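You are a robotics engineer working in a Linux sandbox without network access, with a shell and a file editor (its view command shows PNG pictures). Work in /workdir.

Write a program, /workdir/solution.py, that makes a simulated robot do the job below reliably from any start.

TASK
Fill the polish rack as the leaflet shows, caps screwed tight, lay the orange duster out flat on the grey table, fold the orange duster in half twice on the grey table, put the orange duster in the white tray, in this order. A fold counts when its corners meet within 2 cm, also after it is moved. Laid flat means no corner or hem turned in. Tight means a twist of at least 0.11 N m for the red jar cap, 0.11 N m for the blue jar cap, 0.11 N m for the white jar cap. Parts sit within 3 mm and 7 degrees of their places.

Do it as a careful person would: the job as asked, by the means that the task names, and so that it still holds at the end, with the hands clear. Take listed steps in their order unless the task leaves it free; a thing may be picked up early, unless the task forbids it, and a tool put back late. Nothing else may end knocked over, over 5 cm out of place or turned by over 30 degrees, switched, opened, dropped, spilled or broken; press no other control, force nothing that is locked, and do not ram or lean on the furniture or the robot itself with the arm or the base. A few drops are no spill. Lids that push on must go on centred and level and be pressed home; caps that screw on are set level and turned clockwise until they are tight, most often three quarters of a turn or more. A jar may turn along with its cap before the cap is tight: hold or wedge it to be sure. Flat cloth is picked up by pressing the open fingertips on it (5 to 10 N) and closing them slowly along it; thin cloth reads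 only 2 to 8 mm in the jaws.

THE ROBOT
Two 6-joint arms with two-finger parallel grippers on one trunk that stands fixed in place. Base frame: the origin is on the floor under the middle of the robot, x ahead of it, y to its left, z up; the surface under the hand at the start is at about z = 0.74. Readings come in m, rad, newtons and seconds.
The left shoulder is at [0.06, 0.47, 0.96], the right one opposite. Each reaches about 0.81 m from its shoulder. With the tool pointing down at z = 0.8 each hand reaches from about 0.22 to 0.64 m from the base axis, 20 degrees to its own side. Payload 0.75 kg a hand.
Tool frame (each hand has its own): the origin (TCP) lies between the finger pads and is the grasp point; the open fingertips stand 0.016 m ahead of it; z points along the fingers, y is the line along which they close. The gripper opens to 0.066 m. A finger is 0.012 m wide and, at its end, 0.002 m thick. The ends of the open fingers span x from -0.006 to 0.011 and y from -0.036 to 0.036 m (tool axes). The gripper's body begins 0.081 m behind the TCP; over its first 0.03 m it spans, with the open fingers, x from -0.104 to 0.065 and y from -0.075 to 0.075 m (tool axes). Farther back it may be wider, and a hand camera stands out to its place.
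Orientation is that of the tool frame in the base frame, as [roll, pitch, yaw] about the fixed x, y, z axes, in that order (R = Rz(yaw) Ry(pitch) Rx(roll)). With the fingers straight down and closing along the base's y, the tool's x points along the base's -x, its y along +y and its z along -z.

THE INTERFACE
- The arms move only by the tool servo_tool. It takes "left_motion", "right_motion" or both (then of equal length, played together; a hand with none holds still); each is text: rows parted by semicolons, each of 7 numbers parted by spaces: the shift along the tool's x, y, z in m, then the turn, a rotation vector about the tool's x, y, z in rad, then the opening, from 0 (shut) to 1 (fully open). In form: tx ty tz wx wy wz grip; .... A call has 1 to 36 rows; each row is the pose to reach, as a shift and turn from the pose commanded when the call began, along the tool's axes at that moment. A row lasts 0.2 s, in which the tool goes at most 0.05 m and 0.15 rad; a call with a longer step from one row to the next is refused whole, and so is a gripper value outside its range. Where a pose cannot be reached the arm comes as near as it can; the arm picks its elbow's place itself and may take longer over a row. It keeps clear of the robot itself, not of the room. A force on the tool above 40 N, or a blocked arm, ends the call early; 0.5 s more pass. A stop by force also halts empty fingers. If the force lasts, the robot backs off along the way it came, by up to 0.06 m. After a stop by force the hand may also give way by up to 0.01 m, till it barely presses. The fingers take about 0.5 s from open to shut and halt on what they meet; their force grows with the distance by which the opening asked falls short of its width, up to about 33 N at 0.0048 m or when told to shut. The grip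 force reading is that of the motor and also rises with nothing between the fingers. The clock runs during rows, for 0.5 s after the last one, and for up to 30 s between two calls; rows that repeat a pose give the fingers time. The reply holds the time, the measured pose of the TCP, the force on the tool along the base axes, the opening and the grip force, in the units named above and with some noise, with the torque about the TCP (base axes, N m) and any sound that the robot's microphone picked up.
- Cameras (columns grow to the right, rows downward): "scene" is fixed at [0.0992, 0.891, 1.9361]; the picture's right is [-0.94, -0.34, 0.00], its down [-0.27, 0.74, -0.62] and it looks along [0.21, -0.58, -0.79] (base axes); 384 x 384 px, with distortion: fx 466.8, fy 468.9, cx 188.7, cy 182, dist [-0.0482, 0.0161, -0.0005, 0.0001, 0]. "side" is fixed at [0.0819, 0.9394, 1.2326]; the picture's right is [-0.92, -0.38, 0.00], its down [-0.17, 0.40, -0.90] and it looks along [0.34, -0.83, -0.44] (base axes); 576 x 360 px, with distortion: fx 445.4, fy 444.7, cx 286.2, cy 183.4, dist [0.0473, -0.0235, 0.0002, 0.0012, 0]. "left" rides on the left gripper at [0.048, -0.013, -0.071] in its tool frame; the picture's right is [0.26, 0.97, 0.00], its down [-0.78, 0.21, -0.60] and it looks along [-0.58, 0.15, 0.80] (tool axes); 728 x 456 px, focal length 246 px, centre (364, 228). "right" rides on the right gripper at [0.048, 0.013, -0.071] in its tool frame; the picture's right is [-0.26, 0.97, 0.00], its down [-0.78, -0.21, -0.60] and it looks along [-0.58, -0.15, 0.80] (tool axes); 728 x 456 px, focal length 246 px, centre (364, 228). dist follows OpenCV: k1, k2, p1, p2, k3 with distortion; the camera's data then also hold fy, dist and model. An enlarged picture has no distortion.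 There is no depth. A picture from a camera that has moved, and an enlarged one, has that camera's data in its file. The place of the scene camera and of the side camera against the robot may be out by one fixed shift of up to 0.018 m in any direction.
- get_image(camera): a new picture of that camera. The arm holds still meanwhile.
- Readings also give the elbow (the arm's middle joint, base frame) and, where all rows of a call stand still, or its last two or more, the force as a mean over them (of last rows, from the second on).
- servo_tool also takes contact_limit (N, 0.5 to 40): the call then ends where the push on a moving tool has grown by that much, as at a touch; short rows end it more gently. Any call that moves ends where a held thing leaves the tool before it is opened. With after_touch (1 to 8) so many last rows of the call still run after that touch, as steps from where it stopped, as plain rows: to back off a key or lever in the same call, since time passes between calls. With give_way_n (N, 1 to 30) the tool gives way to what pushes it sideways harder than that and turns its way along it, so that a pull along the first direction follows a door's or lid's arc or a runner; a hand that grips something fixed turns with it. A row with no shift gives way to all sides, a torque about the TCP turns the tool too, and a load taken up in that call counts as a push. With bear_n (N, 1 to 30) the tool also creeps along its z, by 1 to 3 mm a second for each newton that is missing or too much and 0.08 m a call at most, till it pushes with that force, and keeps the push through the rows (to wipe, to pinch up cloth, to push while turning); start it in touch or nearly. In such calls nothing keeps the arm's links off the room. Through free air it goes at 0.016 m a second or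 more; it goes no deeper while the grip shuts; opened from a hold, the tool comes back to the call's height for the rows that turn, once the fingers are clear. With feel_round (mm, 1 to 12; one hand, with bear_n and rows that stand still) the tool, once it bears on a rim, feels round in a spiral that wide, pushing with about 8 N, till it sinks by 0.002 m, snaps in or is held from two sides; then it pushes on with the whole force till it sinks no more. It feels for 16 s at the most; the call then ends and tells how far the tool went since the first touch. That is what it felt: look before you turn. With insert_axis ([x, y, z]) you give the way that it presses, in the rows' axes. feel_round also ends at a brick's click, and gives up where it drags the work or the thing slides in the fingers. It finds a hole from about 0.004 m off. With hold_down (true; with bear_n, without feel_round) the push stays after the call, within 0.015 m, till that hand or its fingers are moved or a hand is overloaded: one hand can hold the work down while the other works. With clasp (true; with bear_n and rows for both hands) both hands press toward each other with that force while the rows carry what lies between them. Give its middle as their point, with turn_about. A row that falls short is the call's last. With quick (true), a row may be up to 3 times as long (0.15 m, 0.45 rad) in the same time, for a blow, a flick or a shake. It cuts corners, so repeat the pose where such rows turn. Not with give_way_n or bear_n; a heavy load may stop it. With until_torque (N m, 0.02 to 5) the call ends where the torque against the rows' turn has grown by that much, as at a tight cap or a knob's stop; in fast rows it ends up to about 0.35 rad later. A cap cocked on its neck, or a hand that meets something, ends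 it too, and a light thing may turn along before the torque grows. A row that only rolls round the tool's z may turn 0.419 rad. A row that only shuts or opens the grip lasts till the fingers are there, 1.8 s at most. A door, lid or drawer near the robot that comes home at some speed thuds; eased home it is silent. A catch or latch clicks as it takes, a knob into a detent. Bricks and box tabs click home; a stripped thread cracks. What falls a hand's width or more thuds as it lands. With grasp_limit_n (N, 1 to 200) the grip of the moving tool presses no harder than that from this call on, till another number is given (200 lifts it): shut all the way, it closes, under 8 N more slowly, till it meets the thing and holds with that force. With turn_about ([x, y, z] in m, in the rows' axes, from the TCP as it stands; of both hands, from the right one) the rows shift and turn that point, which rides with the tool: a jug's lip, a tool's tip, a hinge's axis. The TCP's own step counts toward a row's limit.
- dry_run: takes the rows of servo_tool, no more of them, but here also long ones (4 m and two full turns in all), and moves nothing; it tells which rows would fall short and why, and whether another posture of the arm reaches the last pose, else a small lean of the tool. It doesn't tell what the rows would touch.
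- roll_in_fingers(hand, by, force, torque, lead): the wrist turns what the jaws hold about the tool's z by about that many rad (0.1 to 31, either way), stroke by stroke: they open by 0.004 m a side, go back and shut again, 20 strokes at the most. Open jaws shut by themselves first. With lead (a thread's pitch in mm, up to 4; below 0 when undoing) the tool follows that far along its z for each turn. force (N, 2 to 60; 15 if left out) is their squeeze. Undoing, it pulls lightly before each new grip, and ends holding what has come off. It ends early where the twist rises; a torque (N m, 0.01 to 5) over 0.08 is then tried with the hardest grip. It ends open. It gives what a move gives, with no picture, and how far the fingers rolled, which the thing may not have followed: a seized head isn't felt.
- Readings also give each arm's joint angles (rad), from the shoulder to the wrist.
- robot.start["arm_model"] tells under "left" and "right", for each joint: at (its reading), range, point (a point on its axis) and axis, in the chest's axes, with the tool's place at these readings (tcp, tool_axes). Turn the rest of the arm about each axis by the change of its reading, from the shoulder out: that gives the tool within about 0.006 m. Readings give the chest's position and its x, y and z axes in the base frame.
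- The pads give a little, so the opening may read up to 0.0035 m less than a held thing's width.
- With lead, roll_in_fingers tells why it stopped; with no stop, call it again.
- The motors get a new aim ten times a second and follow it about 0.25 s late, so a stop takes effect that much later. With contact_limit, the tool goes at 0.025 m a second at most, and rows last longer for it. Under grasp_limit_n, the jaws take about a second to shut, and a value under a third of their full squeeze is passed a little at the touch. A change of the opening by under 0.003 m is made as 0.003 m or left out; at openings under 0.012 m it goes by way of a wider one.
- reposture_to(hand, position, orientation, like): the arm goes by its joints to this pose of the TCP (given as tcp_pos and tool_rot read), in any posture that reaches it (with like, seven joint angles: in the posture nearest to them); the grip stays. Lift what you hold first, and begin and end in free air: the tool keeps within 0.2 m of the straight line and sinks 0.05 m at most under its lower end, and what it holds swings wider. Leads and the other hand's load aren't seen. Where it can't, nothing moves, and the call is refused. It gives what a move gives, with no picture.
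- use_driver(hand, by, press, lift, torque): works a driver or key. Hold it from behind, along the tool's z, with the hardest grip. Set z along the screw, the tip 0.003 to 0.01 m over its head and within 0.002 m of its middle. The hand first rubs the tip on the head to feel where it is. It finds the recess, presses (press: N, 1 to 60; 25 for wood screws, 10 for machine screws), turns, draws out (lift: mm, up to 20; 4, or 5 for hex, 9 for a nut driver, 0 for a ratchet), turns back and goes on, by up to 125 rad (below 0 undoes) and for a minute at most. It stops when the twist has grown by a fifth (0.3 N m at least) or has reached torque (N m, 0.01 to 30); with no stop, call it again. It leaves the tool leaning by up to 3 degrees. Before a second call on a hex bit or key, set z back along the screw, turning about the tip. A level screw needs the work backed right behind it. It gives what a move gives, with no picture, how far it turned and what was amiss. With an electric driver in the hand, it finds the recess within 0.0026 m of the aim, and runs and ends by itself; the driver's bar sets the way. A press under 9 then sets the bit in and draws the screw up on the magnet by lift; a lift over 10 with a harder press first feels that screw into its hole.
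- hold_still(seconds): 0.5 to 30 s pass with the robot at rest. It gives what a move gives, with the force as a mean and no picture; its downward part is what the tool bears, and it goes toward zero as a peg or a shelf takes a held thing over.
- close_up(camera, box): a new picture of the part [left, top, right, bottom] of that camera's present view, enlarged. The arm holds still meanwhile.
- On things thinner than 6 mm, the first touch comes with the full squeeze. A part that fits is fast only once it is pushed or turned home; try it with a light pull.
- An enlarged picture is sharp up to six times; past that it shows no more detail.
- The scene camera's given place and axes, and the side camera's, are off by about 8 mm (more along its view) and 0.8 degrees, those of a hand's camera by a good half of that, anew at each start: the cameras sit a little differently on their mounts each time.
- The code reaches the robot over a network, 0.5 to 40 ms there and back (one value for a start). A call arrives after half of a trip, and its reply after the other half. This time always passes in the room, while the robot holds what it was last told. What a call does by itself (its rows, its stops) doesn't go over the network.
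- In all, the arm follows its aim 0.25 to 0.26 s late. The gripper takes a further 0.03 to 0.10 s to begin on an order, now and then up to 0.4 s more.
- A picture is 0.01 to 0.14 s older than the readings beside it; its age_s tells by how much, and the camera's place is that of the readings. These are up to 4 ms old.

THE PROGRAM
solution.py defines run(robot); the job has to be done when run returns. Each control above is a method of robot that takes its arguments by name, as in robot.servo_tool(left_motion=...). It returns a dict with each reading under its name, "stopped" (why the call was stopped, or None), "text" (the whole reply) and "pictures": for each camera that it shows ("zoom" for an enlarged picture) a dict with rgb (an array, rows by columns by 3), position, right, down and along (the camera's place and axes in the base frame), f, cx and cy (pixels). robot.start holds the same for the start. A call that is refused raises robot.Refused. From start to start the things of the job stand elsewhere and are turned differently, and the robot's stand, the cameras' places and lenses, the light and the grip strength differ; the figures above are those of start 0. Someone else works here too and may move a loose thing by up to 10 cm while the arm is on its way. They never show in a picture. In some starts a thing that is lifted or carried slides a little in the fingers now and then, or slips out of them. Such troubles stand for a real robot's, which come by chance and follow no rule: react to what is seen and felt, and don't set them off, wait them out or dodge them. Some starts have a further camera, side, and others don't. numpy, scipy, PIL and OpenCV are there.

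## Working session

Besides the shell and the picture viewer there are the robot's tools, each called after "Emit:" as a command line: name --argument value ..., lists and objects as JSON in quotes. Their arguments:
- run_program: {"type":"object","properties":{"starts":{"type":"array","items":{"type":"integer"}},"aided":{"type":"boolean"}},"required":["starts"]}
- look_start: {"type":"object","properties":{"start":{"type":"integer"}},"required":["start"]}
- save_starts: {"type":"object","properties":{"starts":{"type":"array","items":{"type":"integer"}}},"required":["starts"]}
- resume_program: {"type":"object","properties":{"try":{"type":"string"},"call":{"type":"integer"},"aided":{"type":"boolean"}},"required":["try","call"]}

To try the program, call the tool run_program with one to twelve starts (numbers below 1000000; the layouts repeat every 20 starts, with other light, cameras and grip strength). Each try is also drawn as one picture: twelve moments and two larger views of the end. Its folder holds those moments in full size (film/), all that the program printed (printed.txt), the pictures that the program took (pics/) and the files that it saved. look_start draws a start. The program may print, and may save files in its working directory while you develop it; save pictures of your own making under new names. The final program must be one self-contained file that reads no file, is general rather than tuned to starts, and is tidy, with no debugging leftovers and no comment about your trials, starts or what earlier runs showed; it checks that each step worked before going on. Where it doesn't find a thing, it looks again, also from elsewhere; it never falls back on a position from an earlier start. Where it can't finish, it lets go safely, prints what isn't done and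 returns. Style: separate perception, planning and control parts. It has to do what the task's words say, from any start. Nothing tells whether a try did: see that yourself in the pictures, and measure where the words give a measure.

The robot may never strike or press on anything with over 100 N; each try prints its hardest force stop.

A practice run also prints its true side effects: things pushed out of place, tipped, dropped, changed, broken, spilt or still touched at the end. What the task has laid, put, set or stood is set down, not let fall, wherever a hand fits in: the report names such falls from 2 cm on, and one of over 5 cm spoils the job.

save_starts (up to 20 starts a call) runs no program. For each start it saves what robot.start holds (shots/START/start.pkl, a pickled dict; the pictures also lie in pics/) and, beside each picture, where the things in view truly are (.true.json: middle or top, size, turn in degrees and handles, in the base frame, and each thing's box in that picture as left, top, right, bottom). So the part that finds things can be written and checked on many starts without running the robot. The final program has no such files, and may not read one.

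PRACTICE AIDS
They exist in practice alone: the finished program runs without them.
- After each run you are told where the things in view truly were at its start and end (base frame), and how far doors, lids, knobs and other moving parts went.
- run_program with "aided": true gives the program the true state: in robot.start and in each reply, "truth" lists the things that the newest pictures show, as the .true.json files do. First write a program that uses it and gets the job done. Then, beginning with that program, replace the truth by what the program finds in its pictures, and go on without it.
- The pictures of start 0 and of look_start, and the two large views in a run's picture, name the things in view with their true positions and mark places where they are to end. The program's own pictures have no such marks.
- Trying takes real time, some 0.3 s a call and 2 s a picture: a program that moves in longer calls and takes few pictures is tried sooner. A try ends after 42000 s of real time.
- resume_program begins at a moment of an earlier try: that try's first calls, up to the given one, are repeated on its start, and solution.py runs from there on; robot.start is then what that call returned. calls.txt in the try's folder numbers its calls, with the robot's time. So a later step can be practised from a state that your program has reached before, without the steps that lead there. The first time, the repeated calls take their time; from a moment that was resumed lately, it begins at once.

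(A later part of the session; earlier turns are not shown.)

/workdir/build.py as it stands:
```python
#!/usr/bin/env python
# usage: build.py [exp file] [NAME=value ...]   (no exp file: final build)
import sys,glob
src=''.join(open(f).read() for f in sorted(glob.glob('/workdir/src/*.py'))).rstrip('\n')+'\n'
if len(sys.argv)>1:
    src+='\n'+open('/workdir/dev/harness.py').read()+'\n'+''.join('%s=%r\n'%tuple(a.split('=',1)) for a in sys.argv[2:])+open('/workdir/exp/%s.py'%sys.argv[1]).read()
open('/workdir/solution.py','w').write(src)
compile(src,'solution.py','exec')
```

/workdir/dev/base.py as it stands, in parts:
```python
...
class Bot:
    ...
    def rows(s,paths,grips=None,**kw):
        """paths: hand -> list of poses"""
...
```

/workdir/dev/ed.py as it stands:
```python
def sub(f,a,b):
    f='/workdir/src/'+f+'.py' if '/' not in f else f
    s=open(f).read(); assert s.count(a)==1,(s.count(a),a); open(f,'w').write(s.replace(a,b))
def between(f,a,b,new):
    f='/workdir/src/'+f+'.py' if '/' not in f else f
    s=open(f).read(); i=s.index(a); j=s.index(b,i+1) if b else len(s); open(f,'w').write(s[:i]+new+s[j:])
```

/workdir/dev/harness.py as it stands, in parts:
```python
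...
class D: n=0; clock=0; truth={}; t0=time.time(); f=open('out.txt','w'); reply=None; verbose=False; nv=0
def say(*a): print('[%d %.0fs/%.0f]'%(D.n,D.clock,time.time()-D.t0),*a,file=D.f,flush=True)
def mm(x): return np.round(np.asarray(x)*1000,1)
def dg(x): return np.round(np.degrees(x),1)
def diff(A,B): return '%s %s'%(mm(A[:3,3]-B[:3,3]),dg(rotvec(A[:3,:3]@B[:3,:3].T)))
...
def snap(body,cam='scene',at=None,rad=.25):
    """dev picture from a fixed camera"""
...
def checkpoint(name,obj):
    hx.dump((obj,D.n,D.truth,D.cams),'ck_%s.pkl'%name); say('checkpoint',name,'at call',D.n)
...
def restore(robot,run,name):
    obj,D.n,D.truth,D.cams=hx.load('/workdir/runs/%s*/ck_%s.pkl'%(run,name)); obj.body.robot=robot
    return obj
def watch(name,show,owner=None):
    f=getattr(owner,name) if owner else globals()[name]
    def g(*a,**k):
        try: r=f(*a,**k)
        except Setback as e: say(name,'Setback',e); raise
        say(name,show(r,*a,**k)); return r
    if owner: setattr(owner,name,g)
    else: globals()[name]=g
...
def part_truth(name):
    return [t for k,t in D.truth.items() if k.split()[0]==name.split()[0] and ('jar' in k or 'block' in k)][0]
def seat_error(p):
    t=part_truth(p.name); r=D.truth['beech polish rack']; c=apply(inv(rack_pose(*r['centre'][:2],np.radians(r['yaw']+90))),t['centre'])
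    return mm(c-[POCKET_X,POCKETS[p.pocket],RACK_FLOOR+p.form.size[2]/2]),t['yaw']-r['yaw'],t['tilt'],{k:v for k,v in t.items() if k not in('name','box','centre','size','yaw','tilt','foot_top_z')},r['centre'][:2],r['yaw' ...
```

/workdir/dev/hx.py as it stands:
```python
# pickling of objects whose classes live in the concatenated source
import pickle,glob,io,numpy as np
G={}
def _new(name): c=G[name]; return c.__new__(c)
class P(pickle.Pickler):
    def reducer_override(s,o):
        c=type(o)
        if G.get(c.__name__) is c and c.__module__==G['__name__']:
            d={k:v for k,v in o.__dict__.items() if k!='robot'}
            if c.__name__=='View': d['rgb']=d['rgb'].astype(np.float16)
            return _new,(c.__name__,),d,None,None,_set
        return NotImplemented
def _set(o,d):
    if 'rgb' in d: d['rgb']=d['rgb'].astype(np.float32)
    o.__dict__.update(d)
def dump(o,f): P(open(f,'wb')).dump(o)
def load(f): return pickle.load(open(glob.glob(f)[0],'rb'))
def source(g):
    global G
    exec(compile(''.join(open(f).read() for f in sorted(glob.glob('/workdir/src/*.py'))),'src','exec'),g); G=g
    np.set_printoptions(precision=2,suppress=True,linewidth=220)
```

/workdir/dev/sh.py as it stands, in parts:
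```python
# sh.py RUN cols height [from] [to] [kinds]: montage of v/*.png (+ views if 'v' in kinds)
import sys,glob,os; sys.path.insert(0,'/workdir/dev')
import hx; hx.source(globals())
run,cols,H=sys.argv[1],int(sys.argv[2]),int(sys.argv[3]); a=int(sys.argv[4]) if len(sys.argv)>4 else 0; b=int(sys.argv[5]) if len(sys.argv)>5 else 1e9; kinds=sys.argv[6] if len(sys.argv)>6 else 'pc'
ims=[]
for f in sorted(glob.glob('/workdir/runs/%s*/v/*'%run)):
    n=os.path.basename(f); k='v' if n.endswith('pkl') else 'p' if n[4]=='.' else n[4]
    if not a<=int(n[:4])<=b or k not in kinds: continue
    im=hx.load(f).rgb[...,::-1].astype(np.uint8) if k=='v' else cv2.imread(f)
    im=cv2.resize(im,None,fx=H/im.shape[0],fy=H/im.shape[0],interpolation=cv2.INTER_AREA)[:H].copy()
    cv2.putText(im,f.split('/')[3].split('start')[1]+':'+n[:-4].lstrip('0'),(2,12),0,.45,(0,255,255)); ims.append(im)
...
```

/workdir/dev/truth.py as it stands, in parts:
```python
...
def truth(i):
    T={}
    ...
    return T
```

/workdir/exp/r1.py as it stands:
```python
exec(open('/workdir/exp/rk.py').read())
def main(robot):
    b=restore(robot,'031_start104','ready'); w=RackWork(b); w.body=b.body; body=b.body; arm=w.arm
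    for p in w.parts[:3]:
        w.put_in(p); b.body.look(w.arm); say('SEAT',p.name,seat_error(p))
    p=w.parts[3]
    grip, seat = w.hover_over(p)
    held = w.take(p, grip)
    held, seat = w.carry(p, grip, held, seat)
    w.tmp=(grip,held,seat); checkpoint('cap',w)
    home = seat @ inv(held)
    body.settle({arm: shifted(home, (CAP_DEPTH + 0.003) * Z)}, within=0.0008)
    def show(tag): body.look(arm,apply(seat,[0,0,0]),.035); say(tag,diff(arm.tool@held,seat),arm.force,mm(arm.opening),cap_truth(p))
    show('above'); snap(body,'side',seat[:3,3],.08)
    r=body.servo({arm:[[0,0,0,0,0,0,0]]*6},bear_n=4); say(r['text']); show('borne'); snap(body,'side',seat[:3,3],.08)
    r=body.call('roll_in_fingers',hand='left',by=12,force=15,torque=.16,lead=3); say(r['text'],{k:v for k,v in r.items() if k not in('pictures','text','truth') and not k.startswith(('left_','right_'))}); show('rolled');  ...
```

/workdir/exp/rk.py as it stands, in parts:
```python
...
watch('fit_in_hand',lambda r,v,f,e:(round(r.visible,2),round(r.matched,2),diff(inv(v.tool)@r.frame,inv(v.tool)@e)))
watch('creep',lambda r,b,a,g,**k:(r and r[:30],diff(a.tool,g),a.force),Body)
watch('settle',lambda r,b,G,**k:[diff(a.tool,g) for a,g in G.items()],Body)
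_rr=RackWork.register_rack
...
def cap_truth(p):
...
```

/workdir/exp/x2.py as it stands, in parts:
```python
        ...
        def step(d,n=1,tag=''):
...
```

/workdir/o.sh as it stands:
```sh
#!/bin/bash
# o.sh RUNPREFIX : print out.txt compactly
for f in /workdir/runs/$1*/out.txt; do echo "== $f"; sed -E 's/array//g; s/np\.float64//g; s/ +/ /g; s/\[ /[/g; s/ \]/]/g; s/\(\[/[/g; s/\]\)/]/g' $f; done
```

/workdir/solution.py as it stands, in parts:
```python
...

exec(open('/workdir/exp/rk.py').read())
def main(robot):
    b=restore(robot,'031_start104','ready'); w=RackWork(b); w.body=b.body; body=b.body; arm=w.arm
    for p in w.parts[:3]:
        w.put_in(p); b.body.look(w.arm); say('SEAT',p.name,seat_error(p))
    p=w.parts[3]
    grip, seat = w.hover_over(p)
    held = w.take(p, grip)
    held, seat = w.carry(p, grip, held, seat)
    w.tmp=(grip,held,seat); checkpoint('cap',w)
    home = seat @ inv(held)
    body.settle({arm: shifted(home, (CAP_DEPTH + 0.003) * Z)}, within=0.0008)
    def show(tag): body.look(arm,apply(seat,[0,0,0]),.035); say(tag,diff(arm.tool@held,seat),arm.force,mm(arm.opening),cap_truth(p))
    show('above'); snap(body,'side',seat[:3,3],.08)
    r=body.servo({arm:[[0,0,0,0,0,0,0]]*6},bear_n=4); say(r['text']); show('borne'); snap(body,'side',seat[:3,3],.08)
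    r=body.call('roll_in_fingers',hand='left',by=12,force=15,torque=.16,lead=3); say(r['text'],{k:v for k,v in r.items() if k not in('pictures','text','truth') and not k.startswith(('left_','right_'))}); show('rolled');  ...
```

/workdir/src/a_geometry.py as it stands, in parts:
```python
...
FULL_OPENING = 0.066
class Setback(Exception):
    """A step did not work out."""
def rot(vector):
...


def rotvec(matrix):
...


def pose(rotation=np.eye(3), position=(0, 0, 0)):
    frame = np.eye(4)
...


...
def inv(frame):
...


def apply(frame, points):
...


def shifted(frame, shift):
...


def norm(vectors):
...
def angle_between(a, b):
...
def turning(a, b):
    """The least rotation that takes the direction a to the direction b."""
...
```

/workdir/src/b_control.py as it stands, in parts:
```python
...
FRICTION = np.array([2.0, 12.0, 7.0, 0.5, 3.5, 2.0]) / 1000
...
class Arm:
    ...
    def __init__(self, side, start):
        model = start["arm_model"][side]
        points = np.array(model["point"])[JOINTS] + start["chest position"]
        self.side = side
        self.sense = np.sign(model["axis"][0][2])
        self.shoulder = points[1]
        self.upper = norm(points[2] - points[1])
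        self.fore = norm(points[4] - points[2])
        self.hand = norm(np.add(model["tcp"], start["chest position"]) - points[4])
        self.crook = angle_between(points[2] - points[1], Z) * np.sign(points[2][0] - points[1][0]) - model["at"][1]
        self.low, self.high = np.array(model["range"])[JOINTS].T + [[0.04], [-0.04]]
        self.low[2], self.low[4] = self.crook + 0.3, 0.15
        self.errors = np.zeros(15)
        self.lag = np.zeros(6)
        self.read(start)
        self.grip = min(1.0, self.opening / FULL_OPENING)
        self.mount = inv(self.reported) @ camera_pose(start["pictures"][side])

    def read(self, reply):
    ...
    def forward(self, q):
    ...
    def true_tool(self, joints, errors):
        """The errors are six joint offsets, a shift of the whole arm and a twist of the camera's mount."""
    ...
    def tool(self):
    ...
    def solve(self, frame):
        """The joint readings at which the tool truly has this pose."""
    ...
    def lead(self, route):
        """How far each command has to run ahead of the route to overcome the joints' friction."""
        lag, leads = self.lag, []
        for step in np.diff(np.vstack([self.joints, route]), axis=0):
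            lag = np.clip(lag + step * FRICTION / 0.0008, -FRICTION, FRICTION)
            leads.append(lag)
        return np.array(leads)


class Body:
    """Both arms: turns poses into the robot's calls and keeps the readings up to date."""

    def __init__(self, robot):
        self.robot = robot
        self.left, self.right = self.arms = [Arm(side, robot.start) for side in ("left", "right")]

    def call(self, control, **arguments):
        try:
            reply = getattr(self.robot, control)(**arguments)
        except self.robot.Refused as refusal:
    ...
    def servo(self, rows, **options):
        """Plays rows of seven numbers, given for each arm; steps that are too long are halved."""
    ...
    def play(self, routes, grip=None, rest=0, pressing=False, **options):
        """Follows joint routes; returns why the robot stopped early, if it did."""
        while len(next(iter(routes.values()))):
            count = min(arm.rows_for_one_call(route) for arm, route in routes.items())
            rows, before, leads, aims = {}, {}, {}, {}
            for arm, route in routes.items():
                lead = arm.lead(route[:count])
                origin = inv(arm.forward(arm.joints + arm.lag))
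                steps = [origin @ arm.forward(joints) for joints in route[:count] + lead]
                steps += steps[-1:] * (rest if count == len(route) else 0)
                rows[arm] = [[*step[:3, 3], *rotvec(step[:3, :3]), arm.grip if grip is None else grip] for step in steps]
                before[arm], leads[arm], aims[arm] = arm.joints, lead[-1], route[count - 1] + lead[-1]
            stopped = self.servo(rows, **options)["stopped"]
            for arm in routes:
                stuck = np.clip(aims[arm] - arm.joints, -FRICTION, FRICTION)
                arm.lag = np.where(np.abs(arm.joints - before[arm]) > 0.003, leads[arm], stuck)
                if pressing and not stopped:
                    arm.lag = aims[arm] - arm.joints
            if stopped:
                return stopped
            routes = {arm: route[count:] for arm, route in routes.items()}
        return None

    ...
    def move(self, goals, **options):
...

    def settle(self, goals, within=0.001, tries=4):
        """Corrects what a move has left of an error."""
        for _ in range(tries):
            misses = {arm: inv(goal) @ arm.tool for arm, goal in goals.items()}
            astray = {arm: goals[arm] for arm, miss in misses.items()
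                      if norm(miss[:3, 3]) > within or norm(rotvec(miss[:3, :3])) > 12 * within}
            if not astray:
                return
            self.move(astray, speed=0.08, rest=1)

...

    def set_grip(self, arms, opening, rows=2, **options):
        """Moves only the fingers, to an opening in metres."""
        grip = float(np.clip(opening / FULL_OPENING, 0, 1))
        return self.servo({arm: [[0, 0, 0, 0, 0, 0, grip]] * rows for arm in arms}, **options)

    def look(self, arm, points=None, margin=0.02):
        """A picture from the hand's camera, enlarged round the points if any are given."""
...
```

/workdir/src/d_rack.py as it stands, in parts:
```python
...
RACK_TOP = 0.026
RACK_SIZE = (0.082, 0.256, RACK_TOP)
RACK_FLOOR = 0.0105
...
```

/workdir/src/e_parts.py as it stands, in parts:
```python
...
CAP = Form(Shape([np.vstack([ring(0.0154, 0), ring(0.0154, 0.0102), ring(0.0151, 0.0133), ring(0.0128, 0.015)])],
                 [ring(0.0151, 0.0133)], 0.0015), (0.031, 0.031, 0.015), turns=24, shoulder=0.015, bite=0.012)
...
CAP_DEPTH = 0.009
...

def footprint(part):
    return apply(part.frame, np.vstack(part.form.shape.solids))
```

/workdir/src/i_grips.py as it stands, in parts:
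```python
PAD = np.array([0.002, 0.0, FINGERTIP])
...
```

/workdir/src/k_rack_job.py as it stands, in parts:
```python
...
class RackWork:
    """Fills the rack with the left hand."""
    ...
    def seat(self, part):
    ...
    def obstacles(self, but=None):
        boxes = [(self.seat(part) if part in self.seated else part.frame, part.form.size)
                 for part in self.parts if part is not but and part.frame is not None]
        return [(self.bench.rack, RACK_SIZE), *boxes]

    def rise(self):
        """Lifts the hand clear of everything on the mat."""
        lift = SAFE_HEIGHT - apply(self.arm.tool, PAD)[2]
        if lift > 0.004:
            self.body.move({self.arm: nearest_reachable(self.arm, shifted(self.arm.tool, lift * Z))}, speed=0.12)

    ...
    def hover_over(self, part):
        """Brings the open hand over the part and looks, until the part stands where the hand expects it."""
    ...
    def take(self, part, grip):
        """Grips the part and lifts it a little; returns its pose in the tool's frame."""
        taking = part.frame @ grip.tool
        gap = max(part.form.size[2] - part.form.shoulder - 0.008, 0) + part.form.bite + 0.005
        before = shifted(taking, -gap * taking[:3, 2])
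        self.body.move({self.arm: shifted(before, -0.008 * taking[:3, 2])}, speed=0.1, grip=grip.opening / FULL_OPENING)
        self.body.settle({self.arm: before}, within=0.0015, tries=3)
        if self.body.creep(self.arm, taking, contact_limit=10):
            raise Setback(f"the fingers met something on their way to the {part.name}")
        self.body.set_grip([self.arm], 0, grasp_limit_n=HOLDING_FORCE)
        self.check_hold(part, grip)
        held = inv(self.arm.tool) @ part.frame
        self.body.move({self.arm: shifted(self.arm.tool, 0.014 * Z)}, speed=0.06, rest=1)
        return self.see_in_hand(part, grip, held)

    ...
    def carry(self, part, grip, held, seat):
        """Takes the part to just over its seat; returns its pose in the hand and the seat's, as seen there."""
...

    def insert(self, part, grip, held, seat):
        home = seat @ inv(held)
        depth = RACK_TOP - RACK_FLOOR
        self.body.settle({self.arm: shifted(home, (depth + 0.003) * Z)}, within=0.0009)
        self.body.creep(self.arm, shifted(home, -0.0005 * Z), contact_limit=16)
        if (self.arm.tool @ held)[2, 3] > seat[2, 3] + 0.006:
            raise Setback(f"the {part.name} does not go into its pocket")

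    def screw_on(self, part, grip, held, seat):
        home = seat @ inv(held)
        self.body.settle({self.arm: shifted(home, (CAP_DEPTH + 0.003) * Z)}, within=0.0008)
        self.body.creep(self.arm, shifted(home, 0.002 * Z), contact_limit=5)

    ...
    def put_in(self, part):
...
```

```bash
cd /workdir && python - <<'E'
import sys; sys.path.insert(0,'dev')
from ed import *
f='src/b_control.py'
sub(f,'''        self.lag = np.zeros(6)
''','''        self.lag, self.friction = np.zeros(6), FRICTION
''')
sub(f,'''            lag = np.clip(lag + step * FRICTION / 0.0008, -FRICTION, FRICTION)
            leads.append(lag)
        return np.array(leads)
''','''            lag = np.clip(lag + step * self.friction / 0.0008, -self.friction, self.friction)
            leads.append(lag)
        return np.array(leads)

    def note_arrival(self, start, goal, lead):
        """Keeps track of the lag, and learns the friction from short moves in which a joint turned back."""
        if np.abs(goal - start).max() < 0.12:
            turned_back = self.lag * lead < -0.8 * self.friction ** 2
            overshoot = (self.joints - goal) * np.sign(lead) * turned_back
            self.friction = np.clip(self.friction - 0.22 * overshoot, FRICTION / 4, 2 * FRICTION)
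        moved = np.abs(self.joints - start) > 0.003
        self.lag = np.clip(np.where(moved, np.sign(lead), goal + lead - self.joints), -self.friction, self.friction)

    def aimed(self, point, target, way):
        """The pose that has a point of the tool at the target, after a shift along the way and a swing across it.

        The swing is left to the wrist, which has less friction than the shoulder and the elbow.
        """
        here, wrist = apply(self.tool, [point, -self.hand * Z])
        shift = (target - here) @ way * way
        swing = turning(here - wrist, target - shift - wrist)
        return pose(swing, wrist + shift - swing @ wrist) @ self.tool
''')
between(f,'            rows, before, leads, aims = {}, {}, {}, {}','            if stopped:\n                return stopped\n            routes','''            rows, moves = {}, {}
            for arm, route in routes.items():
                leads = arm.lead(route[:count])
                origin = inv(arm.forward(arm.joints + arm.lag))
                steps = [origin @ arm.forward(joints) for joints in route[:count] + leads]
                steps += steps[-1:] * (rest if count == len(route) else 0)
                rows[arm] = [[*step[:3, 3], *rotvec(step[:3, :3]), arm.grip if grip is None else grip] for step in steps]
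                moves[arm] = arm.joints, route[count - 1], leads[-1]
            stopped = self.servo(rows, **options)["stopped"]
            for arm, (start, goal, lead) in moves.items():
                if stopped:
                    arm.lag = np.zeros(6)
                elif pressing:
                    arm.lag = goal + lead - arm.joints
                else:
                    arm.note_arrival(start, goal, lead)
''')
between(f,'    def settle(self','    def set_grip','''    def line_up(self, arm, point, target, way, within=0.0008):
        """Brings a point of the tool onto the line that runs along the way through the target."""
        for _ in range(4):
            miss = target - apply(arm.tool, point)
            across = miss - miss @ way * way
            if norm(across) < within:
                return
            self.move({arm: arm.aimed(point, target - miss + across, way)}, rest=1)

    def creep(self, arm, point, target, way, gaps):
        """Takes a point of the tool along the way to a target, pausing at the gaps; returns how far it fell short."""
        for gap in gaps:
            if (target - apply(arm.tool, point)) @ way > gap + 0.001:
                self.move({arm: arm.aimed(point, target - gap * way, way)}, speed=0.03, rest=1)
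            if (target - apply(arm.tool, point)) @ way > gap + 0.007:
                break
        return (target - apply(arm.tool, point)) @ way

''')
f='src/k_rack_job.py'
between(f,'        before = shifted(taking, -gap','        self.body.set_grip([self.arm], 0, grasp','''        target, way = apply(taking, PAD), taking[:3, 2]
        self.body.move({self.arm: shifted(taking, -(gap + 0.006) * way)}, speed=0.1, grip=grip.opening / FULL_OPENING)
        self.body.creep(self.arm, PAD, target, way, [gap])
        self.body.line_up(self.arm, PAD, target, way, within=0.0012)
        if self.body.creep(self.arm, PAD, target, way, [0.55 * gap, 0.004, 0, 0]) > 0.004:
            raise Setback(f"the fingers met something on their way to the {part.name}")
        self.body.line_up(self.arm, PAD, target, way, within=0.0015)
''')
between(f,'    def insert(self','    def screw_on','''    def lower(self, held, seat, depth):
        """Lines the held part up just over its seat and lowers it; returns how far over the seat it stays."""
        foot, target = held[:3, 3], seat[:3, 3]
        self.body.creep(self.arm, foot, target, -Z, [depth + 0.004])
        self.body.line_up(self.arm, foot, target, -Z)
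        self.body.creep(self.arm, foot, target, -Z, [depth - 0.003])
        return self.body.creep(self.arm, foot, target, -Z, [0.004, 0, 0])

    def insert(self, part, grip, held, seat):
        if self.lower(held, seat, RACK_TOP - RACK_FLOOR) > 0.006:
            raise Setback(f"the {part.name} does not go into its pocket")

''')
sub('exp/rk.py','''watch('creep',lambda r,b,a,g,**k:(r and r[:30],diff(a.tool,g),a.force),Body)
watch('settle',lambda r,b,G,**k:[diff(a.tool,g) for a,g in G.items()],Body)''','''watch('creep',lambda r,b,a,p,t,w,g:(mm(g[-1]),mm(apply(a.tool,p)-t),a.force),Body)
watch('line_up',lambda r,b,a,p,t,w,**k:(mm(apply(a.tool,p)-t),float(dg(angle_between(a.tool[:3,2],w))),mm(a.friction)),Body)''')
sub('dev/harness.py','''obj.body.robot=robot
''','''obj.body.robot=robot
    for a in obj.body.arms: a.friction=getattr(a,'friction',FRICTION)
''')
sub('exp/r1.py','''    body.settle({arm: shifted(home, (CAP_DEPTH + 0.003) * Z)}, within=0.0008)
''','''    body.creep(arm,held[:3,3],seat[:3,3],-Z,[CAP_DEPTH+.004]); body.line_up(arm,held[:3,3],seat[:3,3],-Z)
''')
E
./build.py r1
```

```text
(no output)
```

Emit:
resume_program --try "031_start104" --call 47 --aided true

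```text
start 104: the program ran to its end; ended at 138 s after 30 calls; force stops 0; side effects: pol coarse is still touched; pol coarse does not stay where it was left; picture: runs/034_start104/film.png
truly, at the start (base frame, m): coarse compound jar middle [0.435, 0.298, 0.773], turned -90.0 degrees; fine compound jar middle [0.435, 0.236, 0.773], turned -90.0 degrees; finish compound jar middle [0.307, 0.325, 0.77], turned 62.0 degrees; rough sanding block middle [0.4, 0.143, 0.774], turned -90.0 degrees; smooth sanding block middle [0.4, 0.189, 0.774], turned -90.0 degrees; red jar cap middle [0.365, 0.236, 0.753], turned 90.0 degrees; blue jar cap middle [0.444, 0.403, 0.753], turned -163.0 degrees; white jar cap middle [0.365, 0.298, 0.753], turned 90.0 degrees; orange duster middle [0.369, -0.39, 0.764], its own corners [[0.382, -0.372, 0.747], [0.442, -0.451, 0.75], [0.418, -0.355, 0.789], [0.276, -0.28, 0.782]], 32% lying open; grey table top [0.598, -0.055, 0.74], turned -90.0 degrees; linen tray top [0.653, -0.408, 0.744], turned -96.0 degrees; blue dish middle [0.397, -0.397, 0.755], turned -90.0 degrees; hard rubber board middle [0.46, 0.255, 0.743], turned -90.0 degrees; beech polish rack middle [0.53, 0.255, 0.759], turned -90.0 degrees
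truly, at the end (base frame, m): coarse compound jar middle [0.537, 0.351, 0.797], turned 2.0 degrees; fine compound jar middle [0.435, 0.236, 0.773], turned -90.0 degrees; finish compound jar middle [0.308, 0.325, 0.77], turned 62.0 degrees; rough sanding block middle [0.4, 0.143, 0.774], turned -90.0 degrees; smooth sanding block middle [0.4, 0.189, 0.774], turned -90.0 degrees; red jar cap middle [0.365, 0.236, 0.753], turned 90.0 degrees; blue jar cap middle [0.444, 0.403, 0.753], turned -163.0 degrees; white jar cap middle [0.365, 0.298, 0.753], turned 90.0 degrees; orange duster middle [0.369, -0.39, 0.764], its own corners [[0.382, -0.372, 0.747], [0.442, -0.451, 0.75], [0.418, -0.355, 0.789], [0.276, -0.28, 0.782]], 32% lying open; grey table top [0.598, -0.055, 0.74], turned -90.0 degrees; linen tray top [0.653, -0.408, 0.744], turned -96.0 degrees; beech polish rack middle [0.53, 0.255, 0.759], turned -90.0 degrees; hard rubber board middle [0.46, 0.255, 0.743], turned -90.0 degrees; blue dish middle [0.397, -0.397, 0.755], turned -90.0 degrees
```

```bash
cd /workdir && ./o.sh 034 | cut -c1-1200 | grep -v "rack True\|choose" | tail -52
```

```text
== /workdir/runs/034_start104/out.txt
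[59 118s/36] creep ((27.3), [-0.9, -1.3, 26.7], [1.5, -1. , 3.5])
[59 118s/36] line_up ([-0.9, -1.3, 26.7], 0.1, [2.5, 12. , 7. , 1. , 3.5, 1.7])
[62 122s/39] creep (np.int64(0), [0. , 0.6, 0.2], [2. , -0.4, 3.2])
[62 122s/39] line_up ([0. , 0.6, 0.2], 0.5, [2.5, 12. , 7. , 1. , 3.5, 1.7])
[65 125s/44] fit_in_hand ((0.78), (0.82), '[0.4 -0. -0.8] [-0. 0. 0.4]')
[70 130s/51] fit_in_hand ((0.79), (0.85), '[-0.2 0.9 0.7] [0.5 0.2 -0.]')
[71 132s/52] creep ((19.5), [0.3, 1.4, 20.2], [1.5, -0.5, 2.4])
[75 135s/56] line_up ([0. , 0.6, 17.8], 0.7, [2.5, 14.8, 5.2, 1. , 2.4, 2.4])
[76 136s/58] creep ((12.5), [1.5, 0.5, 15.], [-0.3, 1.4, 6.9])
[77 138s/60] creep (np.int64(0), [2.5, -0.6, 13.3], [-4. , 1.3, 17.])
[77 138s/60] EXC Setback('the coarse jar does not go into its pocket') [('main', 1337), ('put_in', 1253), ('insert', 1235)]
```

```bash
cd /workdir && python - <<'E'
import sys; sys.path.insert(0,'dev')
from ed import *
f='src/b_control.py'
between(f,'        here, wrist = apply(self.tool, [point','\n\nclass Body','''        joints = self.solve(shifted(self.tool, (target - apply(self.tool, point)) @ way * way))
        bend = joints[2] - self.joints[2]
        if abs(bend) < 0.014:
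            joints += bend * np.array([0, 0.5, -1, 0, 0.5, 0])
        frame = self.true_tool(joints, self.errors)
        here, wrist = apply(frame, [point, -self.hand * Z])
        swing = turning(here - wrist, target - wrist)
        return pose(swing, wrist - swing @ wrist) @ frame
''')
sub(f,'''        lag, leads = self.lag, []
''','''        resting = np.abs(route - self.joints).max(axis=0) < 0.0003
        lag, leads = np.where(resting, np.clip(self.lag, -self.friction / 2, self.friction / 2), self.lag), []
''')
f='src/k_rack_job.py'
between(f,'        self.body.creep(self.arm, foot, target, -Z, [depth + 0.004])','    def insert','''        for _ in range(4):
            self.body.creep(self.arm, foot, target, -Z, [depth + 0.005, depth + 0.001])
            self.body.line_up(self.arm, foot, target, -Z)
            if self.body.creep(self.arm, foot, target, -Z, [depth - 0.003, depth - 0.007]) < depth - 0.0045:
                return self.body.creep(self.arm, foot, target, -Z, [0.003, 0])
            self.body.move({self.arm: shifted(seat @ inv(held), (depth + 0.008) * Z)}, speed=0.05, rest=1)
        return depth

''')
E
./build.py r1
```

```text
(no output)
```

Emit:
resume_program --try "031_start104" --call 47 --aided true

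```text
start 104: the program ran to its end; ended at 209 s after 101 calls; force stops 0; side effects: none; picture: runs/035_start104/film.png
truly, at the start (base frame, m): coarse compound jar middle [0.435, 0.298, 0.773], turned -90.0 degrees; fine compound jar middle [0.435, 0.236, 0.773], turned -90.0 degrees; finish compound jar middle [0.307, 0.325, 0.77], turned 62.0 degrees; rough sanding block middle [0.4, 0.143, 0.774], turned -90.0 degrees; smooth sanding block middle [0.4, 0.189, 0.774], turned -90.0 degrees; red jar cap middle [0.365, 0.236, 0.753], turned 90.0 degrees; blue jar cap middle [0.444, 0.403, 0.753], turned -163.0 degrees; white jar cap middle [0.365, 0.298, 0.753], turned 90.0 degrees; orange duster middle [0.369, -0.39, 0.764], its own corners [[0.382, -0.372, 0.747], [0.442, -0.451, 0.75], [0.418, -0.355, 0.789], [0.276, -0.28, 0.782]], 32% lying open; grey table top [0.598, -0.055, 0.74], turned -90.0 degrees; linen tray top [0.653, -0.408, 0.744], turned -96.0 degrees; blue dish middle [0.397, -0.397, 0.755], turned -90.0 degrees; hard rubber board middle [0.46, 0.255, 0.743], turned -90.0 degrees; beech polish rack middle [0.53, 0.255, 0.759], turned -90.0 degrees
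truly, at the end (base frame, m): coarse compound jar middle [0.537, 0.35, 0.783], turned 0.0 degrees; fine compound jar middle [0.538, 0.291, 0.783], turned -90.0 degrees; finish compound jar middle [0.538, 0.23, 0.783], turned 90.0 degrees; rough sanding block middle [0.4, 0.143, 0.774], turned -90.0 degrees; smooth sanding block middle [0.4, 0.189, 0.774], turned -90.0 degrees; red jar cap middle [0.365, 0.236, 0.753], turned 90.0 degrees; blue jar cap middle [0.444, 0.403, 0.753], turned -163.0 degrees; white jar cap middle [0.365, 0.298, 0.753], turned 90.0 degrees; orange duster middle [0.369, -0.39, 0.764], its own corners [[0.382, -0.372, 0.747], [0.442, -0.451, 0.75], [0.418, -0.355, 0.789], [0.276, -0.28, 0.782]], 32% lying open; grey table top [0.598, -0.055, 0.74], turned -90.0 degrees; linen tray top [0.653, -0.408, 0.744], turned -96.0 degrees; beech polish rack middle [0.532, 0.255, 0.759], turned -90.0 degrees; hard rubber board middle [0.46, 0.255, 0.743], turned -90.0 degrees; blue dish middle [0.397, -0.397, 0.755], turned -90.0 degrees; polish leaflet middle [0.825, -0.055, 0.873], turned -90.0 degrees
```

```bash
cd /workdir && ./o.sh 035 | cut -c1-1200 | grep -v "rack True\|choose" | tail -52
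```

```text
== /workdir/runs/035_start104/out.txt
[59 119s/31] creep ((27.3), [0.1, -0.8, 26.4], [0.5, -0.5, 3.3])
[59 119s/31] line_up ([0.1, -0.8, 26.4], 0.0, [2. , 12. , 5.9, 1. , 3.5, 1.2])
[63 123s/34] creep (np.int64(0), [0.9, -0.1, 0.1], [-2.3, 1. , 1.3])
[63 123s/34] line_up ([0.9, -0.1, 0.1], 0.4, [2. , 12. , 5.9, 1. , 3.7, 1.2])
[66 126s/38] fit_in_hand ((0.79), (0.8), '[0.8 0.1 -0.4] [-0.4 0.2 0.6]')
[71 132s/44] fit_in_hand ((0.79), (0.86), '[-0.2 1.2 0.1] [-0.1 0.1 0.1]')
[73 134s/46] creep ((16.5), [-0.6, 0.7, 15.6], [-5.5, 2. , 2.1])
[74 135s/46] line_up ([-0.2, -0.7, 15.5], 1.5, [2. , 15. , 5.9, 1. , 3.2, 1.2])
[76 137s/49] creep ((8.5), [0.4, -0.3, 13.2], [-10.5, 2.6, 12.7])
[77 138s/50] creep ((16.5), [-2.3, 1. , 11.9], [13.1, -2.8, -3.9])
[79 140s/53] line_up ([-0.5, 0.4, 12.1], 0.6, [2. , 20.5, 5.9, 1. , 3.9, 1.2])
[80 141s/55] creep ((8.5), [2. , 0. , 8.2], [-7.8, 1.4, 1.5])
[82 143s/57] creep (np.int64(0), [1.2, -0. , 0.4], [-4.9, 1.5, 3.3])
[86 146s/60] SEAT coarse jar ([-0.7, 0.6, 0.], 90.0, 0, {}, [0.531, 0.255], -91.0)
[90 152s/64] creep ((27.3), [-0.2, -0.6, 26.7], [-1.1, 0.7, 2.3])
[90 152s/64] line_up ([-0.2, -0.6, 26.7], 0.4, [2. , 21. , 5.9, 1. , 3.9, 1.3])
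[93 155s/66] creep (np.int64(0), [0.6, -1.2, -0.], [-3.7, 1.7, 3.4])
[93 155s/66] line_up ([0.6, -1.2, -0.], 0.6, [2. , 21. , 5.9, 1. , 3.9, 1.3])
[96 158s/69] fit_in_hand ((0.76), (0.85), '[0.1 0.2 -0.8] [-0.3 0.1 0.5]')
[101 162s/74] fit_in_hand ((0.77), (0.86), '[0.3 -0.2 0.3] [-0.3 -0.1 0.7]')
[103 164s/76] creep ((16.5), [-1.4, 0.5, 14.2], [-0.6, -0.8, 1.5])
[107 168s/81] line_up ([-0.6, 1.4, 11.9], 0.7, [2. , 20.8, 5.9, 1. , 6.5, 1.8])
[108 169s/82] creep ((8.5), [0.4, 1.3, 9.7], [0.9, 0.7, 2.5])
[110 171s/85] creep (np.int64(0), [-0.4, 1.3, 0.2], [1.9, 0.9, 7.3])
[114 174s/88] SEAT fine jar ([0.4, 0.6, 0.], 0.0, 0, {}, [0.531, 0.255], -91.0)
[118 180s/91] creep ((27.3), [-4.1, 0.4, 26.6], [-3.9, 2.5, 3.9])
[118 180s/91] line_up ([-4.1, 0.4, 26.6], 0.7, [2. , 21.1, 5.9, 1. , 5.7, 2.1])
[121 183s/93] creep (np.int64(0), [-0.2, -0.3, 0.2], [-1.6, 0.3, 3.8])
[121 183s/93] line_up ([-0.2, -0.3, 0.2], 0.6, [2. , 21.1, 5.9, 1. , 5.7, 2.1])
[124 186s/96] fit_in_hand ((0.77), (0.87), '[-0.8 0.3 0.] [0.1 -0. 0.5]')
[129 191s/102] fit_in_hand ((0.79), (0.84), '[-0. 1. 0.3] [0.4 0.4 -0.2]')
[131 194s/103] creep ((16.5), [-1. , 0.6, 15.3], [1.2, 0. , 1.4])
[134 196s/105] line_up ([0.3, -0.3, 17.5], 0.9, [2. , 19.6, 7.6, 1. , 5.9, 3.1])
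[136 198s/108] creep ((8.5), [2.1, -1. , 14.5], [-6.7, 2.5, 9.6])
[137 200s/109] creep ((16.5), [-1.2, 0.3, 13.1], [10.5, -5.3, -4.3])
[141 203s/113] line_up ([-1. , 0.4, 9.8], 0.9, [2. , 24. , 7.6, 1. , 4.9, 3.1])
[142 204s/114] creep ((8.5), [0.5, -0.9, 8.3], [-9.8, 4.1, 1.6])
[144 206s/117] creep (np.int64(0), [0.6, -0.6, 0.5], [-12.7, 7. , 1.8])
[148 209s/119] SEAT finish jar ([1. , -0.5, 0.], 180.0, 0, {}, [0.532, 0.255], -90.0)
```

```bash
cd /workdir && python - <<'E'
import sys; sys.path.insert(0,'dev')
from ed import *
f='src/b_control.py'
between(f,'    def note_arrival','    def aimed','''    def note_arrival(self, start, goal, lead):
        """Keeps track of the lag, and learns the friction from short moves in which a joint turned back."""
        lag, renewed = goal + lead - self.joints, np.abs(self.joints - start) > 0.003
        if np.abs(goal - start).max() < 0.12:
            turned_back = self.lag * lead < -0.3 * self.friction ** 2
            overshoot = (self.joints - goal) * np.sign(lead)
            self.friction = np.clip(self.friction - 0.2 * overshoot * turned_back, FRICTION / 4, 2 * FRICTION)
            renewed = renewed * np.where(turned_back, 0.7, 0.3 * (np.abs(overshoot) < 0.005))
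        self.lag = lag + renewed * (np.sign(lead) * self.friction - lag)

''')
sub(f,'''    def set_grip(''','''    def bear(self, arm, force, rows=3, **options):
        """Lets the robot press the tool straight down with a force."""
        axis = [float(value) for value in -arm.reported[2, :3]]
        before = arm.joints + arm.lag
        reply = self.servo({arm: [[0, 0, 0, 0, 0, 0, arm.grip]] * rows}, bear_n=force, insert_axis=axis, **options)
        arm.lag = np.array([0, arm.friction[1] + 0.0015 * force, 0, 0, 0, 0])
        return reply

    def set_grip(''')
f='src/k_rack_job.py'
between(f,'        for _ in range(4):\n            self.body.creep(self.arm, foot','    def insert','''        self.body.creep(self.arm, foot, target, -Z, [depth + 0.006, depth + 0.0025])
        self.body.line_up(self.arm, foot, target, -Z)
        if self.body.creep(self.arm, foot, target, -Z, [depth - 0.002, depth - 0.006]) > depth - 0.004:
            self.body.bear(self.arm, 6, feel_round=3)
        return self.body.creep(self.arm, foot, target, -Z, [0.003, 0])

''')
E
cat >> exp/rk.py <<'E'
watch('bear',lambda r,b,a,*k,**o:(r['text'][-330:] if 0 else {k:v for k,v in r.items() if k not in('pictures','text','truth') and not k.startswith(('left_','right_','chest'))},a.force),Body)
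_lu=Body.line_up
def lu(s,a,p,t,w,**k):
    _lu(s,a,p,t,w,**k)
    if not k and D.part.form is not CAP:
        s.look(a); tr=part_truth(D.part.name); e=seat_error(D.part)[0]; r=rot(np.radians(D.truth['beech polish rack']['yaw']+90)*Z)
        say('  TRUE-EST',np.round(r@e-mm(apply(a.tool,p+a.tool[2,:3]*0+D.held[:3,2]*D.part.form.size[2]/2)-t-D.part.form.size[2]/2*Z),1))
Body.line_up=lu
_lo=RackWork.lower
def lo(s,held,*a): D.held=held; return _lo(s,held,*a)
RackWork.lower=lo
def start_no():
    import re; return int(re.search(r'start(\d+)',os.getcwd()).group(1)) if 'start' in os.getcwd() else None
E
cat > exp/r1.py <<'E'
exec(open('/workdir/exp/rk.py').read())
def main(robot):
    say(os.getcwd())
    b=restore(robot,'031_start104','ready'); w=RackWork(b); w.body=b.body; body=b.body; arm=w.arm
    for p in w.parts[:3]:
        D.part=p; w.put_in(p); b.body.look(w.arm); say('SEAT',p.name,seat_error(p))
    p=D.part=w.parts[3]
    grip, seat = w.hover_over(p)
    held = w.take(p, grip)
    held, seat = w.carry(p, grip, held, seat)
    w.tmp=(grip,held,seat); checkpoint('cap',w)
    home = seat @ inv(held)
    body.creep(arm,held[:3,3],seat[:3,3],-Z,[CAP_DEPTH+.004]); body.line_up(arm,held[:3,3],seat[:3,3],-Z)
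    def show(tag): body.look(arm,apply(seat,[0,0,0]),.035); say(tag,diff(arm.tool@held,seat),arm.force,mm(arm.opening),cap_truth(p))
    show('above'); snap(body,'side',seat[:3,3],.08)
    r=body.bear(arm,4,6); say(r['text']); show('borne'); snap(body,'side',seat[:3,3],.08)
    r=body.call('roll_in_fingers',hand='left',by=12,force=15,torque=.16,lead=3); say(r['text'],{k:v for k,v in r.items() if k not in('pictures','text','truth') and not k.startswith(('left_','right_'))}); show('rolled'); snap(body,'side',seat[:3,3],.08)
E
./build.py r1; ls runs/035*/; tail -3 runs/035*/out.txt; cat runs/035*/printed.txt | head
```

```text
calls.txt
film
film.png
moves.txt
out.txt
pics
printed.txt
solution.py
v
[148 209s/119] SEAT finish jar (array([ 1. , -0.5,  0. ]), 180.0, 0, {}, [0.532, 0.255], -90.0)
[148 209s/119] choose_grip Setback there is no way to take the red cap
[148 209s/119] EXC Setback('there is no way to take the red cap') [('main', 1347), ('hover_over', 1174), ('choose_grip', 1037)]
```

```bash
cd /workdir && python - <<'E'
import sys; sys.path.insert(0,'dev')
from ed import *
f='src/k_rack_job.py'
between(f,'        boxes = [(self.seat(part) if part in','\n    def rise','''        boxes = [(self.bench.rack, RACK_SIZE)]
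        for part in self.parts:
            if part is not but and part.frame is not None:
                boxes += solid_boxes(part.form, self.seat(part) if part in self.seated else part.frame)
        return boxes
''')
f='src/e_parts.py'
sub(f,'''def footprint(part):''','''def solid_boxes(form, frame):
    """Boxes that stand on the part's frame and together enclose it."""
    return [(frame, (*np.ptp(solid[:, :2], axis=0), solid[:, 2].max())) for solid in form.shape.solids]


def footprint(part):''')
E
./build.py r1
```

```text
(no output)
```

Emit:
resume_program --try "031_start104" --call 47 --aided true

```text
start 104: the program ran to its end; ended at 277 s after 115 calls; force stops 0; side effects: none; picture: runs/036_start104/film.png
truly, at the start (base frame, m): coarse compound jar middle [0.435, 0.298, 0.773], turned -90.0 degrees; fine compound jar middle [0.435, 0.236, 0.773], turned -90.0 degrees; finish compound jar middle [0.307, 0.325, 0.77], turned 62.0 degrees; rough sanding block middle [0.4, 0.143, 0.774], turned -90.0 degrees; smooth sanding block middle [0.4, 0.189, 0.774], turned -90.0 degrees; red jar cap middle [0.365, 0.236, 0.753], turned 90.0 degrees; blue jar cap middle [0.444, 0.403, 0.753], turned -163.0 degrees; white jar cap middle [0.365, 0.298, 0.753], turned 90.0 degrees; orange duster middle [0.369, -0.39, 0.764], its own corners [[0.382, -0.372, 0.747], [0.442, -0.451, 0.75], [0.418, -0.355, 0.789], [0.276, -0.28, 0.782]], 32% lying open; grey table top [0.598, -0.055, 0.74], turned -90.0 degrees; linen tray top [0.653, -0.408, 0.744], turned -96.0 degrees; blue dish middle [0.397, -0.397, 0.755], turned -90.0 degrees; hard rubber board middle [0.46, 0.255, 0.743], turned -90.0 degrees; beech polish rack middle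 [0.53, 0.255, 0.759], turned -90.0 degrees
truly, at the end (base frame, m): coarse compound jar middle [0.536, 0.352, 0.783], turned -90.0 degrees; fine compound jar middle [0.536, 0.291, 0.783], turned 2.0 degrees; finish compound jar middle [0.536, 0.231, 0.783], turned 90.0 degrees; rough sanding block middle [0.4, 0.143, 0.774], turned -90.0 degrees; smooth sanding block middle [0.4, 0.189, 0.774], turned -90.0 degrees; red jar cap middle [0.536, 0.352, 0.808], turned -128.0 degrees; blue jar cap middle [0.444, 0.403, 0.753], turned -163.0 degrees; white jar cap middle [0.365, 0.298, 0.753], turned 90.0 degrees; orange duster middle [0.369, -0.39, 0.764], its own corners [[0.382, -0.372, 0.747], [0.442, -0.451, 0.75], [0.418, -0.355, 0.789], [0.276, -0.28, 0.782]], 32% lying open; grey table top [0.598, -0.055, 0.74], turned -90.0 degrees; linen tray top [0.653, -0.408, 0.744], turned -96.0 degrees; beech polish rack middle [0.531, 0.255, 0.759], turned -90.0 degrees; hard rubber board middle [0.46, 0.255, 0.743], turned -90.0 degrees; blue dish middle [0.397, -0.397, 0.755], turned -90.0 degrees
```

```bash
cd /workdir && ./o.sh 036 | cut -c1-1500 | grep -v "rack True\|choose\|fit_in" | tail -62
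```

```text
[124 186s/91] creep ((18.0), [-1.2, -1.1, 17.3], [-10. , 5.2, 0.4])
[128 190s/94] line_up ([-0.5, -1.1, 18.1], 1.4, [2. , 17.6, 5.2, 0.1, 2.4, 1.])
[129 190s/95] TRUE-EST [1.1 0.3 -0.1]
[131 192s/96] creep ((9.5), [-1.7, -0.3, 9.9], [-6.5, 3.1, 1.6])
[133 194s/99] creep (np.int64(0), [-1. , -0.3, 1.7], [-3.2, 1. , 4.1])
[137 197s/101] SEAT finish jar ([1. , 0.5, 0.], 180.0, 0, {}, [0.53, 0.255], -90.0)
[141 203s/105] creep ((17.0), [-0.1, 0.1, 16.4], [-1.3, -0.6, 3.6])
[141 203s/105] line_up ([-0.1, 0.1, 16.4], 0.2, [1.5, 19.4, 3.4, 0.1, 2.4, 1.7])
[144 206s/107] creep (np.int64(0), [0.5, -0.2, -0.5], [-2. , 1.2, 3.6])
[144 206s/107] line_up ([0.5, -0.2, -0.5], 0.3, [1.5, 19.4, 3.4, 0.1, 2.4, 1.7])
[152 214s/117] checkpoint cap at call 152
[153 215s/118] creep ((13.0), [1.1, -0. , 12.9], [-8.1, 2.4, 0.9])
[154 216s/119] line_up ([-0.6, 0.3, 12.9], 1.9, [1.5, 18.9, 5.9, 0.7, 4.5, 1.7])
[155 216s/119] above [-0.6 0.3 12.9] [-0.8 1.7 0.4] [-7.1 1.6 0.8] 29.7 ([-1., 0., 38.], 'yaw', 120.0, 'tilt', 2, {}, 'jar', [0.535, 0.351, 0.783], -89.0, 0, 'rack', [0.53, 0.255], -90.0)
[157 218s/122] bear ({'stopped': None, 'clock': 218.1, "left joints allow a turn about the tool's z of": [3.142, -2.793]}, [0.3, 0. , 5.7])
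[157 218s/122] clock: 218.1
left_tcp_pos: [0.541, 0.3505, 0.8221]
left_tool_rot: [3.105, -0.017, 3.073]
left_ft_force: [0.3, 0.0, 5.7]
left_mean force: [-2.04, 0.37, 2.89]
left_moment: [0.17, 0.24, 0.02]
left_opening: 0.0297
left_grasp_force: 14.9
left_joint angles: [0.257, 0.67, 0.0, 1.372, -0.037, 1.124, 0.204]
left_elbow: [0.2849, 0.4111, 1.158]
right_tcp_pos: [0.2931, -0.5245, 1.0599]
right_tool_rot: [3.103, 0.012, 2.859]
right_ft_force: [0.3, 0.1, -0.2]
right_mean force: [-0.18, 0.25, -0.07]
right_moment: [0.0, -0.02, 0.02]
right_opening: 0.0661
right_grasp_force: 0.0
right_joint angles: [-0.264, -0.405, 0.0, 1.974, 0.038, 1.559, 0.019]
right_elbow: [-0.001, -0.454, 1.2589]
left joints allow a turn about the tool's z of: [3.142, -2.793]
chest position: [-0.0, 0.0001, 0.96]
chest axes: [[1.0, 0.0, 0.0001], [0.0, 1.0, 0.0], [-0.0001, 0.0, 1.0]]
[158 218s/122] borne [2.4 0.2 2.8] [-0.9 1.2 0.6] [0.3 0. 5.7] 29.7 ([1., 0., 28.], 'yaw', 120.0, 'tilt', 2, {}, 'jar', [0.536, 0.351, 0.783], -90.0, 2, 'rack', [0.53, 0.255], -90.0)
[160 277s/169] clock: 277.3
left_tcp_pos: [0.5401, 0.3486, 0.8196]
left_tool_rot: [-3.101, -0.023, 1.103]
left_ft_force: [1.8, -0.4, 0.2]
left_mean force: [3.24, -0.97, 0.16]
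left_moment: [-0.08, -0.17, 0.03]
left_opening: 0.0661
left_grasp_force: 0.1
left_joint angles: [0.26, 0.679, 0.0, 1.365, -0.035, 1.133, -1.765]
left_elbow: [0.2871, 0.41, 1.1562]
right_tcp_pos: [0.2926, -0.5245, 1.0605]
right_tool_rot: [3.103, 0.01, 2.857]
right_ft_force: [-0.3, -0.9, -0.2]
right_mean force: [0.07, -0.13, 0.1]
right_moment: [0.01, -0.03, 0.0]
right_opening: 0.0661
right_grasp_force: 0.0
right_joint angles: [-0.264, -0.405, 0.0, 1.974, 0.038, 1.562, 0.019]
right_elbow: [-0.001, -0.4529, 1.259]
chest position: [0.0001, 0.0001, 0.96]
chest axes: [[1.0, 0.0, 0.0], [0.0, 1.0, 0.0], [0.0, 0.0, 1.0]]
fingers rolled: 3.787
strokes: 4 {'stopped': None, 'clock': 277.3, 'chest position': [0.0001, 0.0001, 0.96], 'chest axes': [[1.0, 0.0, 0.0], [0.0, 1.0, 0.0], [0.0, 0.0, 1.0]], 'fingers rolled': 3.787, 'strokes': 4}
[161 277s/169] rolled [5.9 -0.4 0.2] [-2.7 2.1 -112.2] [1.8 -0.4 0.2] 66.1 ([0., 0., 25.], 'yaw', -128.0, 'tilt', 0, {}, 'jar', [0.536, 0.352, 0.783], -90.0, 0, 'rack', [0.531, 0.255], -90.0)
```

```bash
cd /workdir && ./o.sh 036 | cut -c1-300 | grep  "TRUE\|SEAT\|bear \|fit_in\|workdir\|tmp" | head -30; python dev/sh.py 036 3 300 152 170; cat runs/036*/calls.txt | tail -12 | cut -c1-250
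```

```text
== /workdir/runs/036_start104/out.txt
[0 0s/4] /workdir/runs/036_start104
[65 123s/33] fit_in_hand ((0.75), (0.85), '[-0.3 0.5 -0.5] [0.2 0.4 0.7]')
[70 127s/38] fit_in_hand ((0.74), (0.88), '[-0.2 0.7 0.5] [0.4 0.2 0.5]')
[73 130s/40] TRUE-EST [0.2 0.4 0.2]
[76 136s/48] bear ({'stopped': 'stopped in row 3 (left hand): it sank and bears again, or is held from two sides; the commanded pose is now the measured one', 'clock': 136.4, "left joints allow a turn about the tool's z of": [3.142, -2.793], 'the left tool went since the first touch': [0.0002, -0.00
[80 139s/51] SEAT coarse jar ([0. , 0.5, 0.], 1.0, 0, {}, [0.53, 0.255], -90.0)
[90 152s/60] fit_in_hand ((0.78), (0.87), '[-0.2 -0.2 -0.7] [-0.4 -1.2 1.3]')
[95 158s/65] fit_in_hand ((0.77), (0.87), '[0.4 1. 0.8] [-0.5 1.2 0.3]')
[99 161s/68] TRUE-EST [0.1 1. 0.4]
[107 168s/75] SEAT fine jar ([1. , 0.5, 0.], 92.0, 0, {}, [0.53, 0.255], -90.0)
[117 179s/83] fit_in_hand ((0.76), (0.83), '[0.3 1.1 -0.] [-0.6 0.3 1.3]')
[122 184s/89] fit_in_hand ((0.76), (0.81), '[0.1 1. -0.1] [-0.4 0.3 1.1]')
[129 190s/95] TRUE-EST [1.1 0.3 -0.1]
[137 197s/101] SEAT finish jar ([1. , 0.5, 0.], 180.0, 0, {}, [0.53, 0.255], -90.0)
[147 208s/111] fit_in_hand ((0.69), (0.99), '[-0. 0.9 -0.7] [0. -0.8 -0.]')
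[152 214s/117] fit_in_hand ((0.7), (0.97), '[-0.5 0.9 0.6] [0.8 0.5 0.]')
[157 218s/122] bear ({'stopped': None, 'clock': 218.1, "left joints allow a turn about the tool's z of": [3.142, -2.793]}, [0.3, 0. , 5.7])
3 1449 300
151 213.9 s get_image
152 214.0 s close_up
153 215.3 s servo_tool
154 216.2 s servo_tool
155 216.3 s close_up
156 216.3 s close_up
157 218.1 s servo_tool
158 218.1 s close_up
159 218.2 s close_up
160 277.3 s roll_in_fingers
161 277.3 s close_up
162 277.4 s close_up
```

View /workdir/view/m.png

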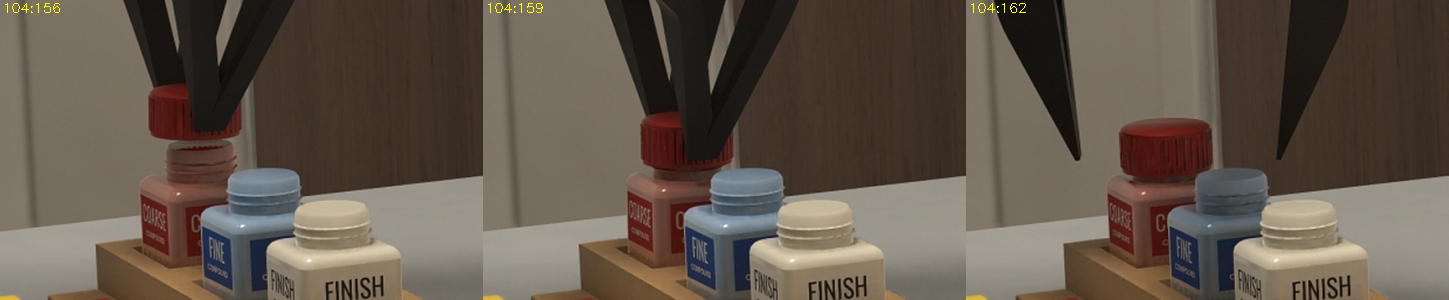

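```bash
cd /workdir && cat > exp/r2.py <<'E'
exec(open('/workdir/exp/rk.py').read())
def main(robot):
    w=restore(robot,'036_start104','cap'); body=w.body; arm=w.arm; p=w.parts[3]; grip,held,seat=w.tmp; D.n=162
    def show(tag): body.look(arm,apply(seat,[0,0,0]),.035); say(tag,diff(arm.tool@held,seat),arm.force,mm(arm.opening),cap_truth(p))
    for k in range(3):
        r=body.call('roll_in_fingers',hand='left',by=12,force=15,torque=.16,lead=3); say({k:v for k,v in r.items() if k not in('pictures','text','truth') and not k.startswith(('left_','right_','chest'))}); show('rolled')
    snap(body,'side',seat[:3,3],.08)
E
./build.py r2
```

```text
(no output)
```

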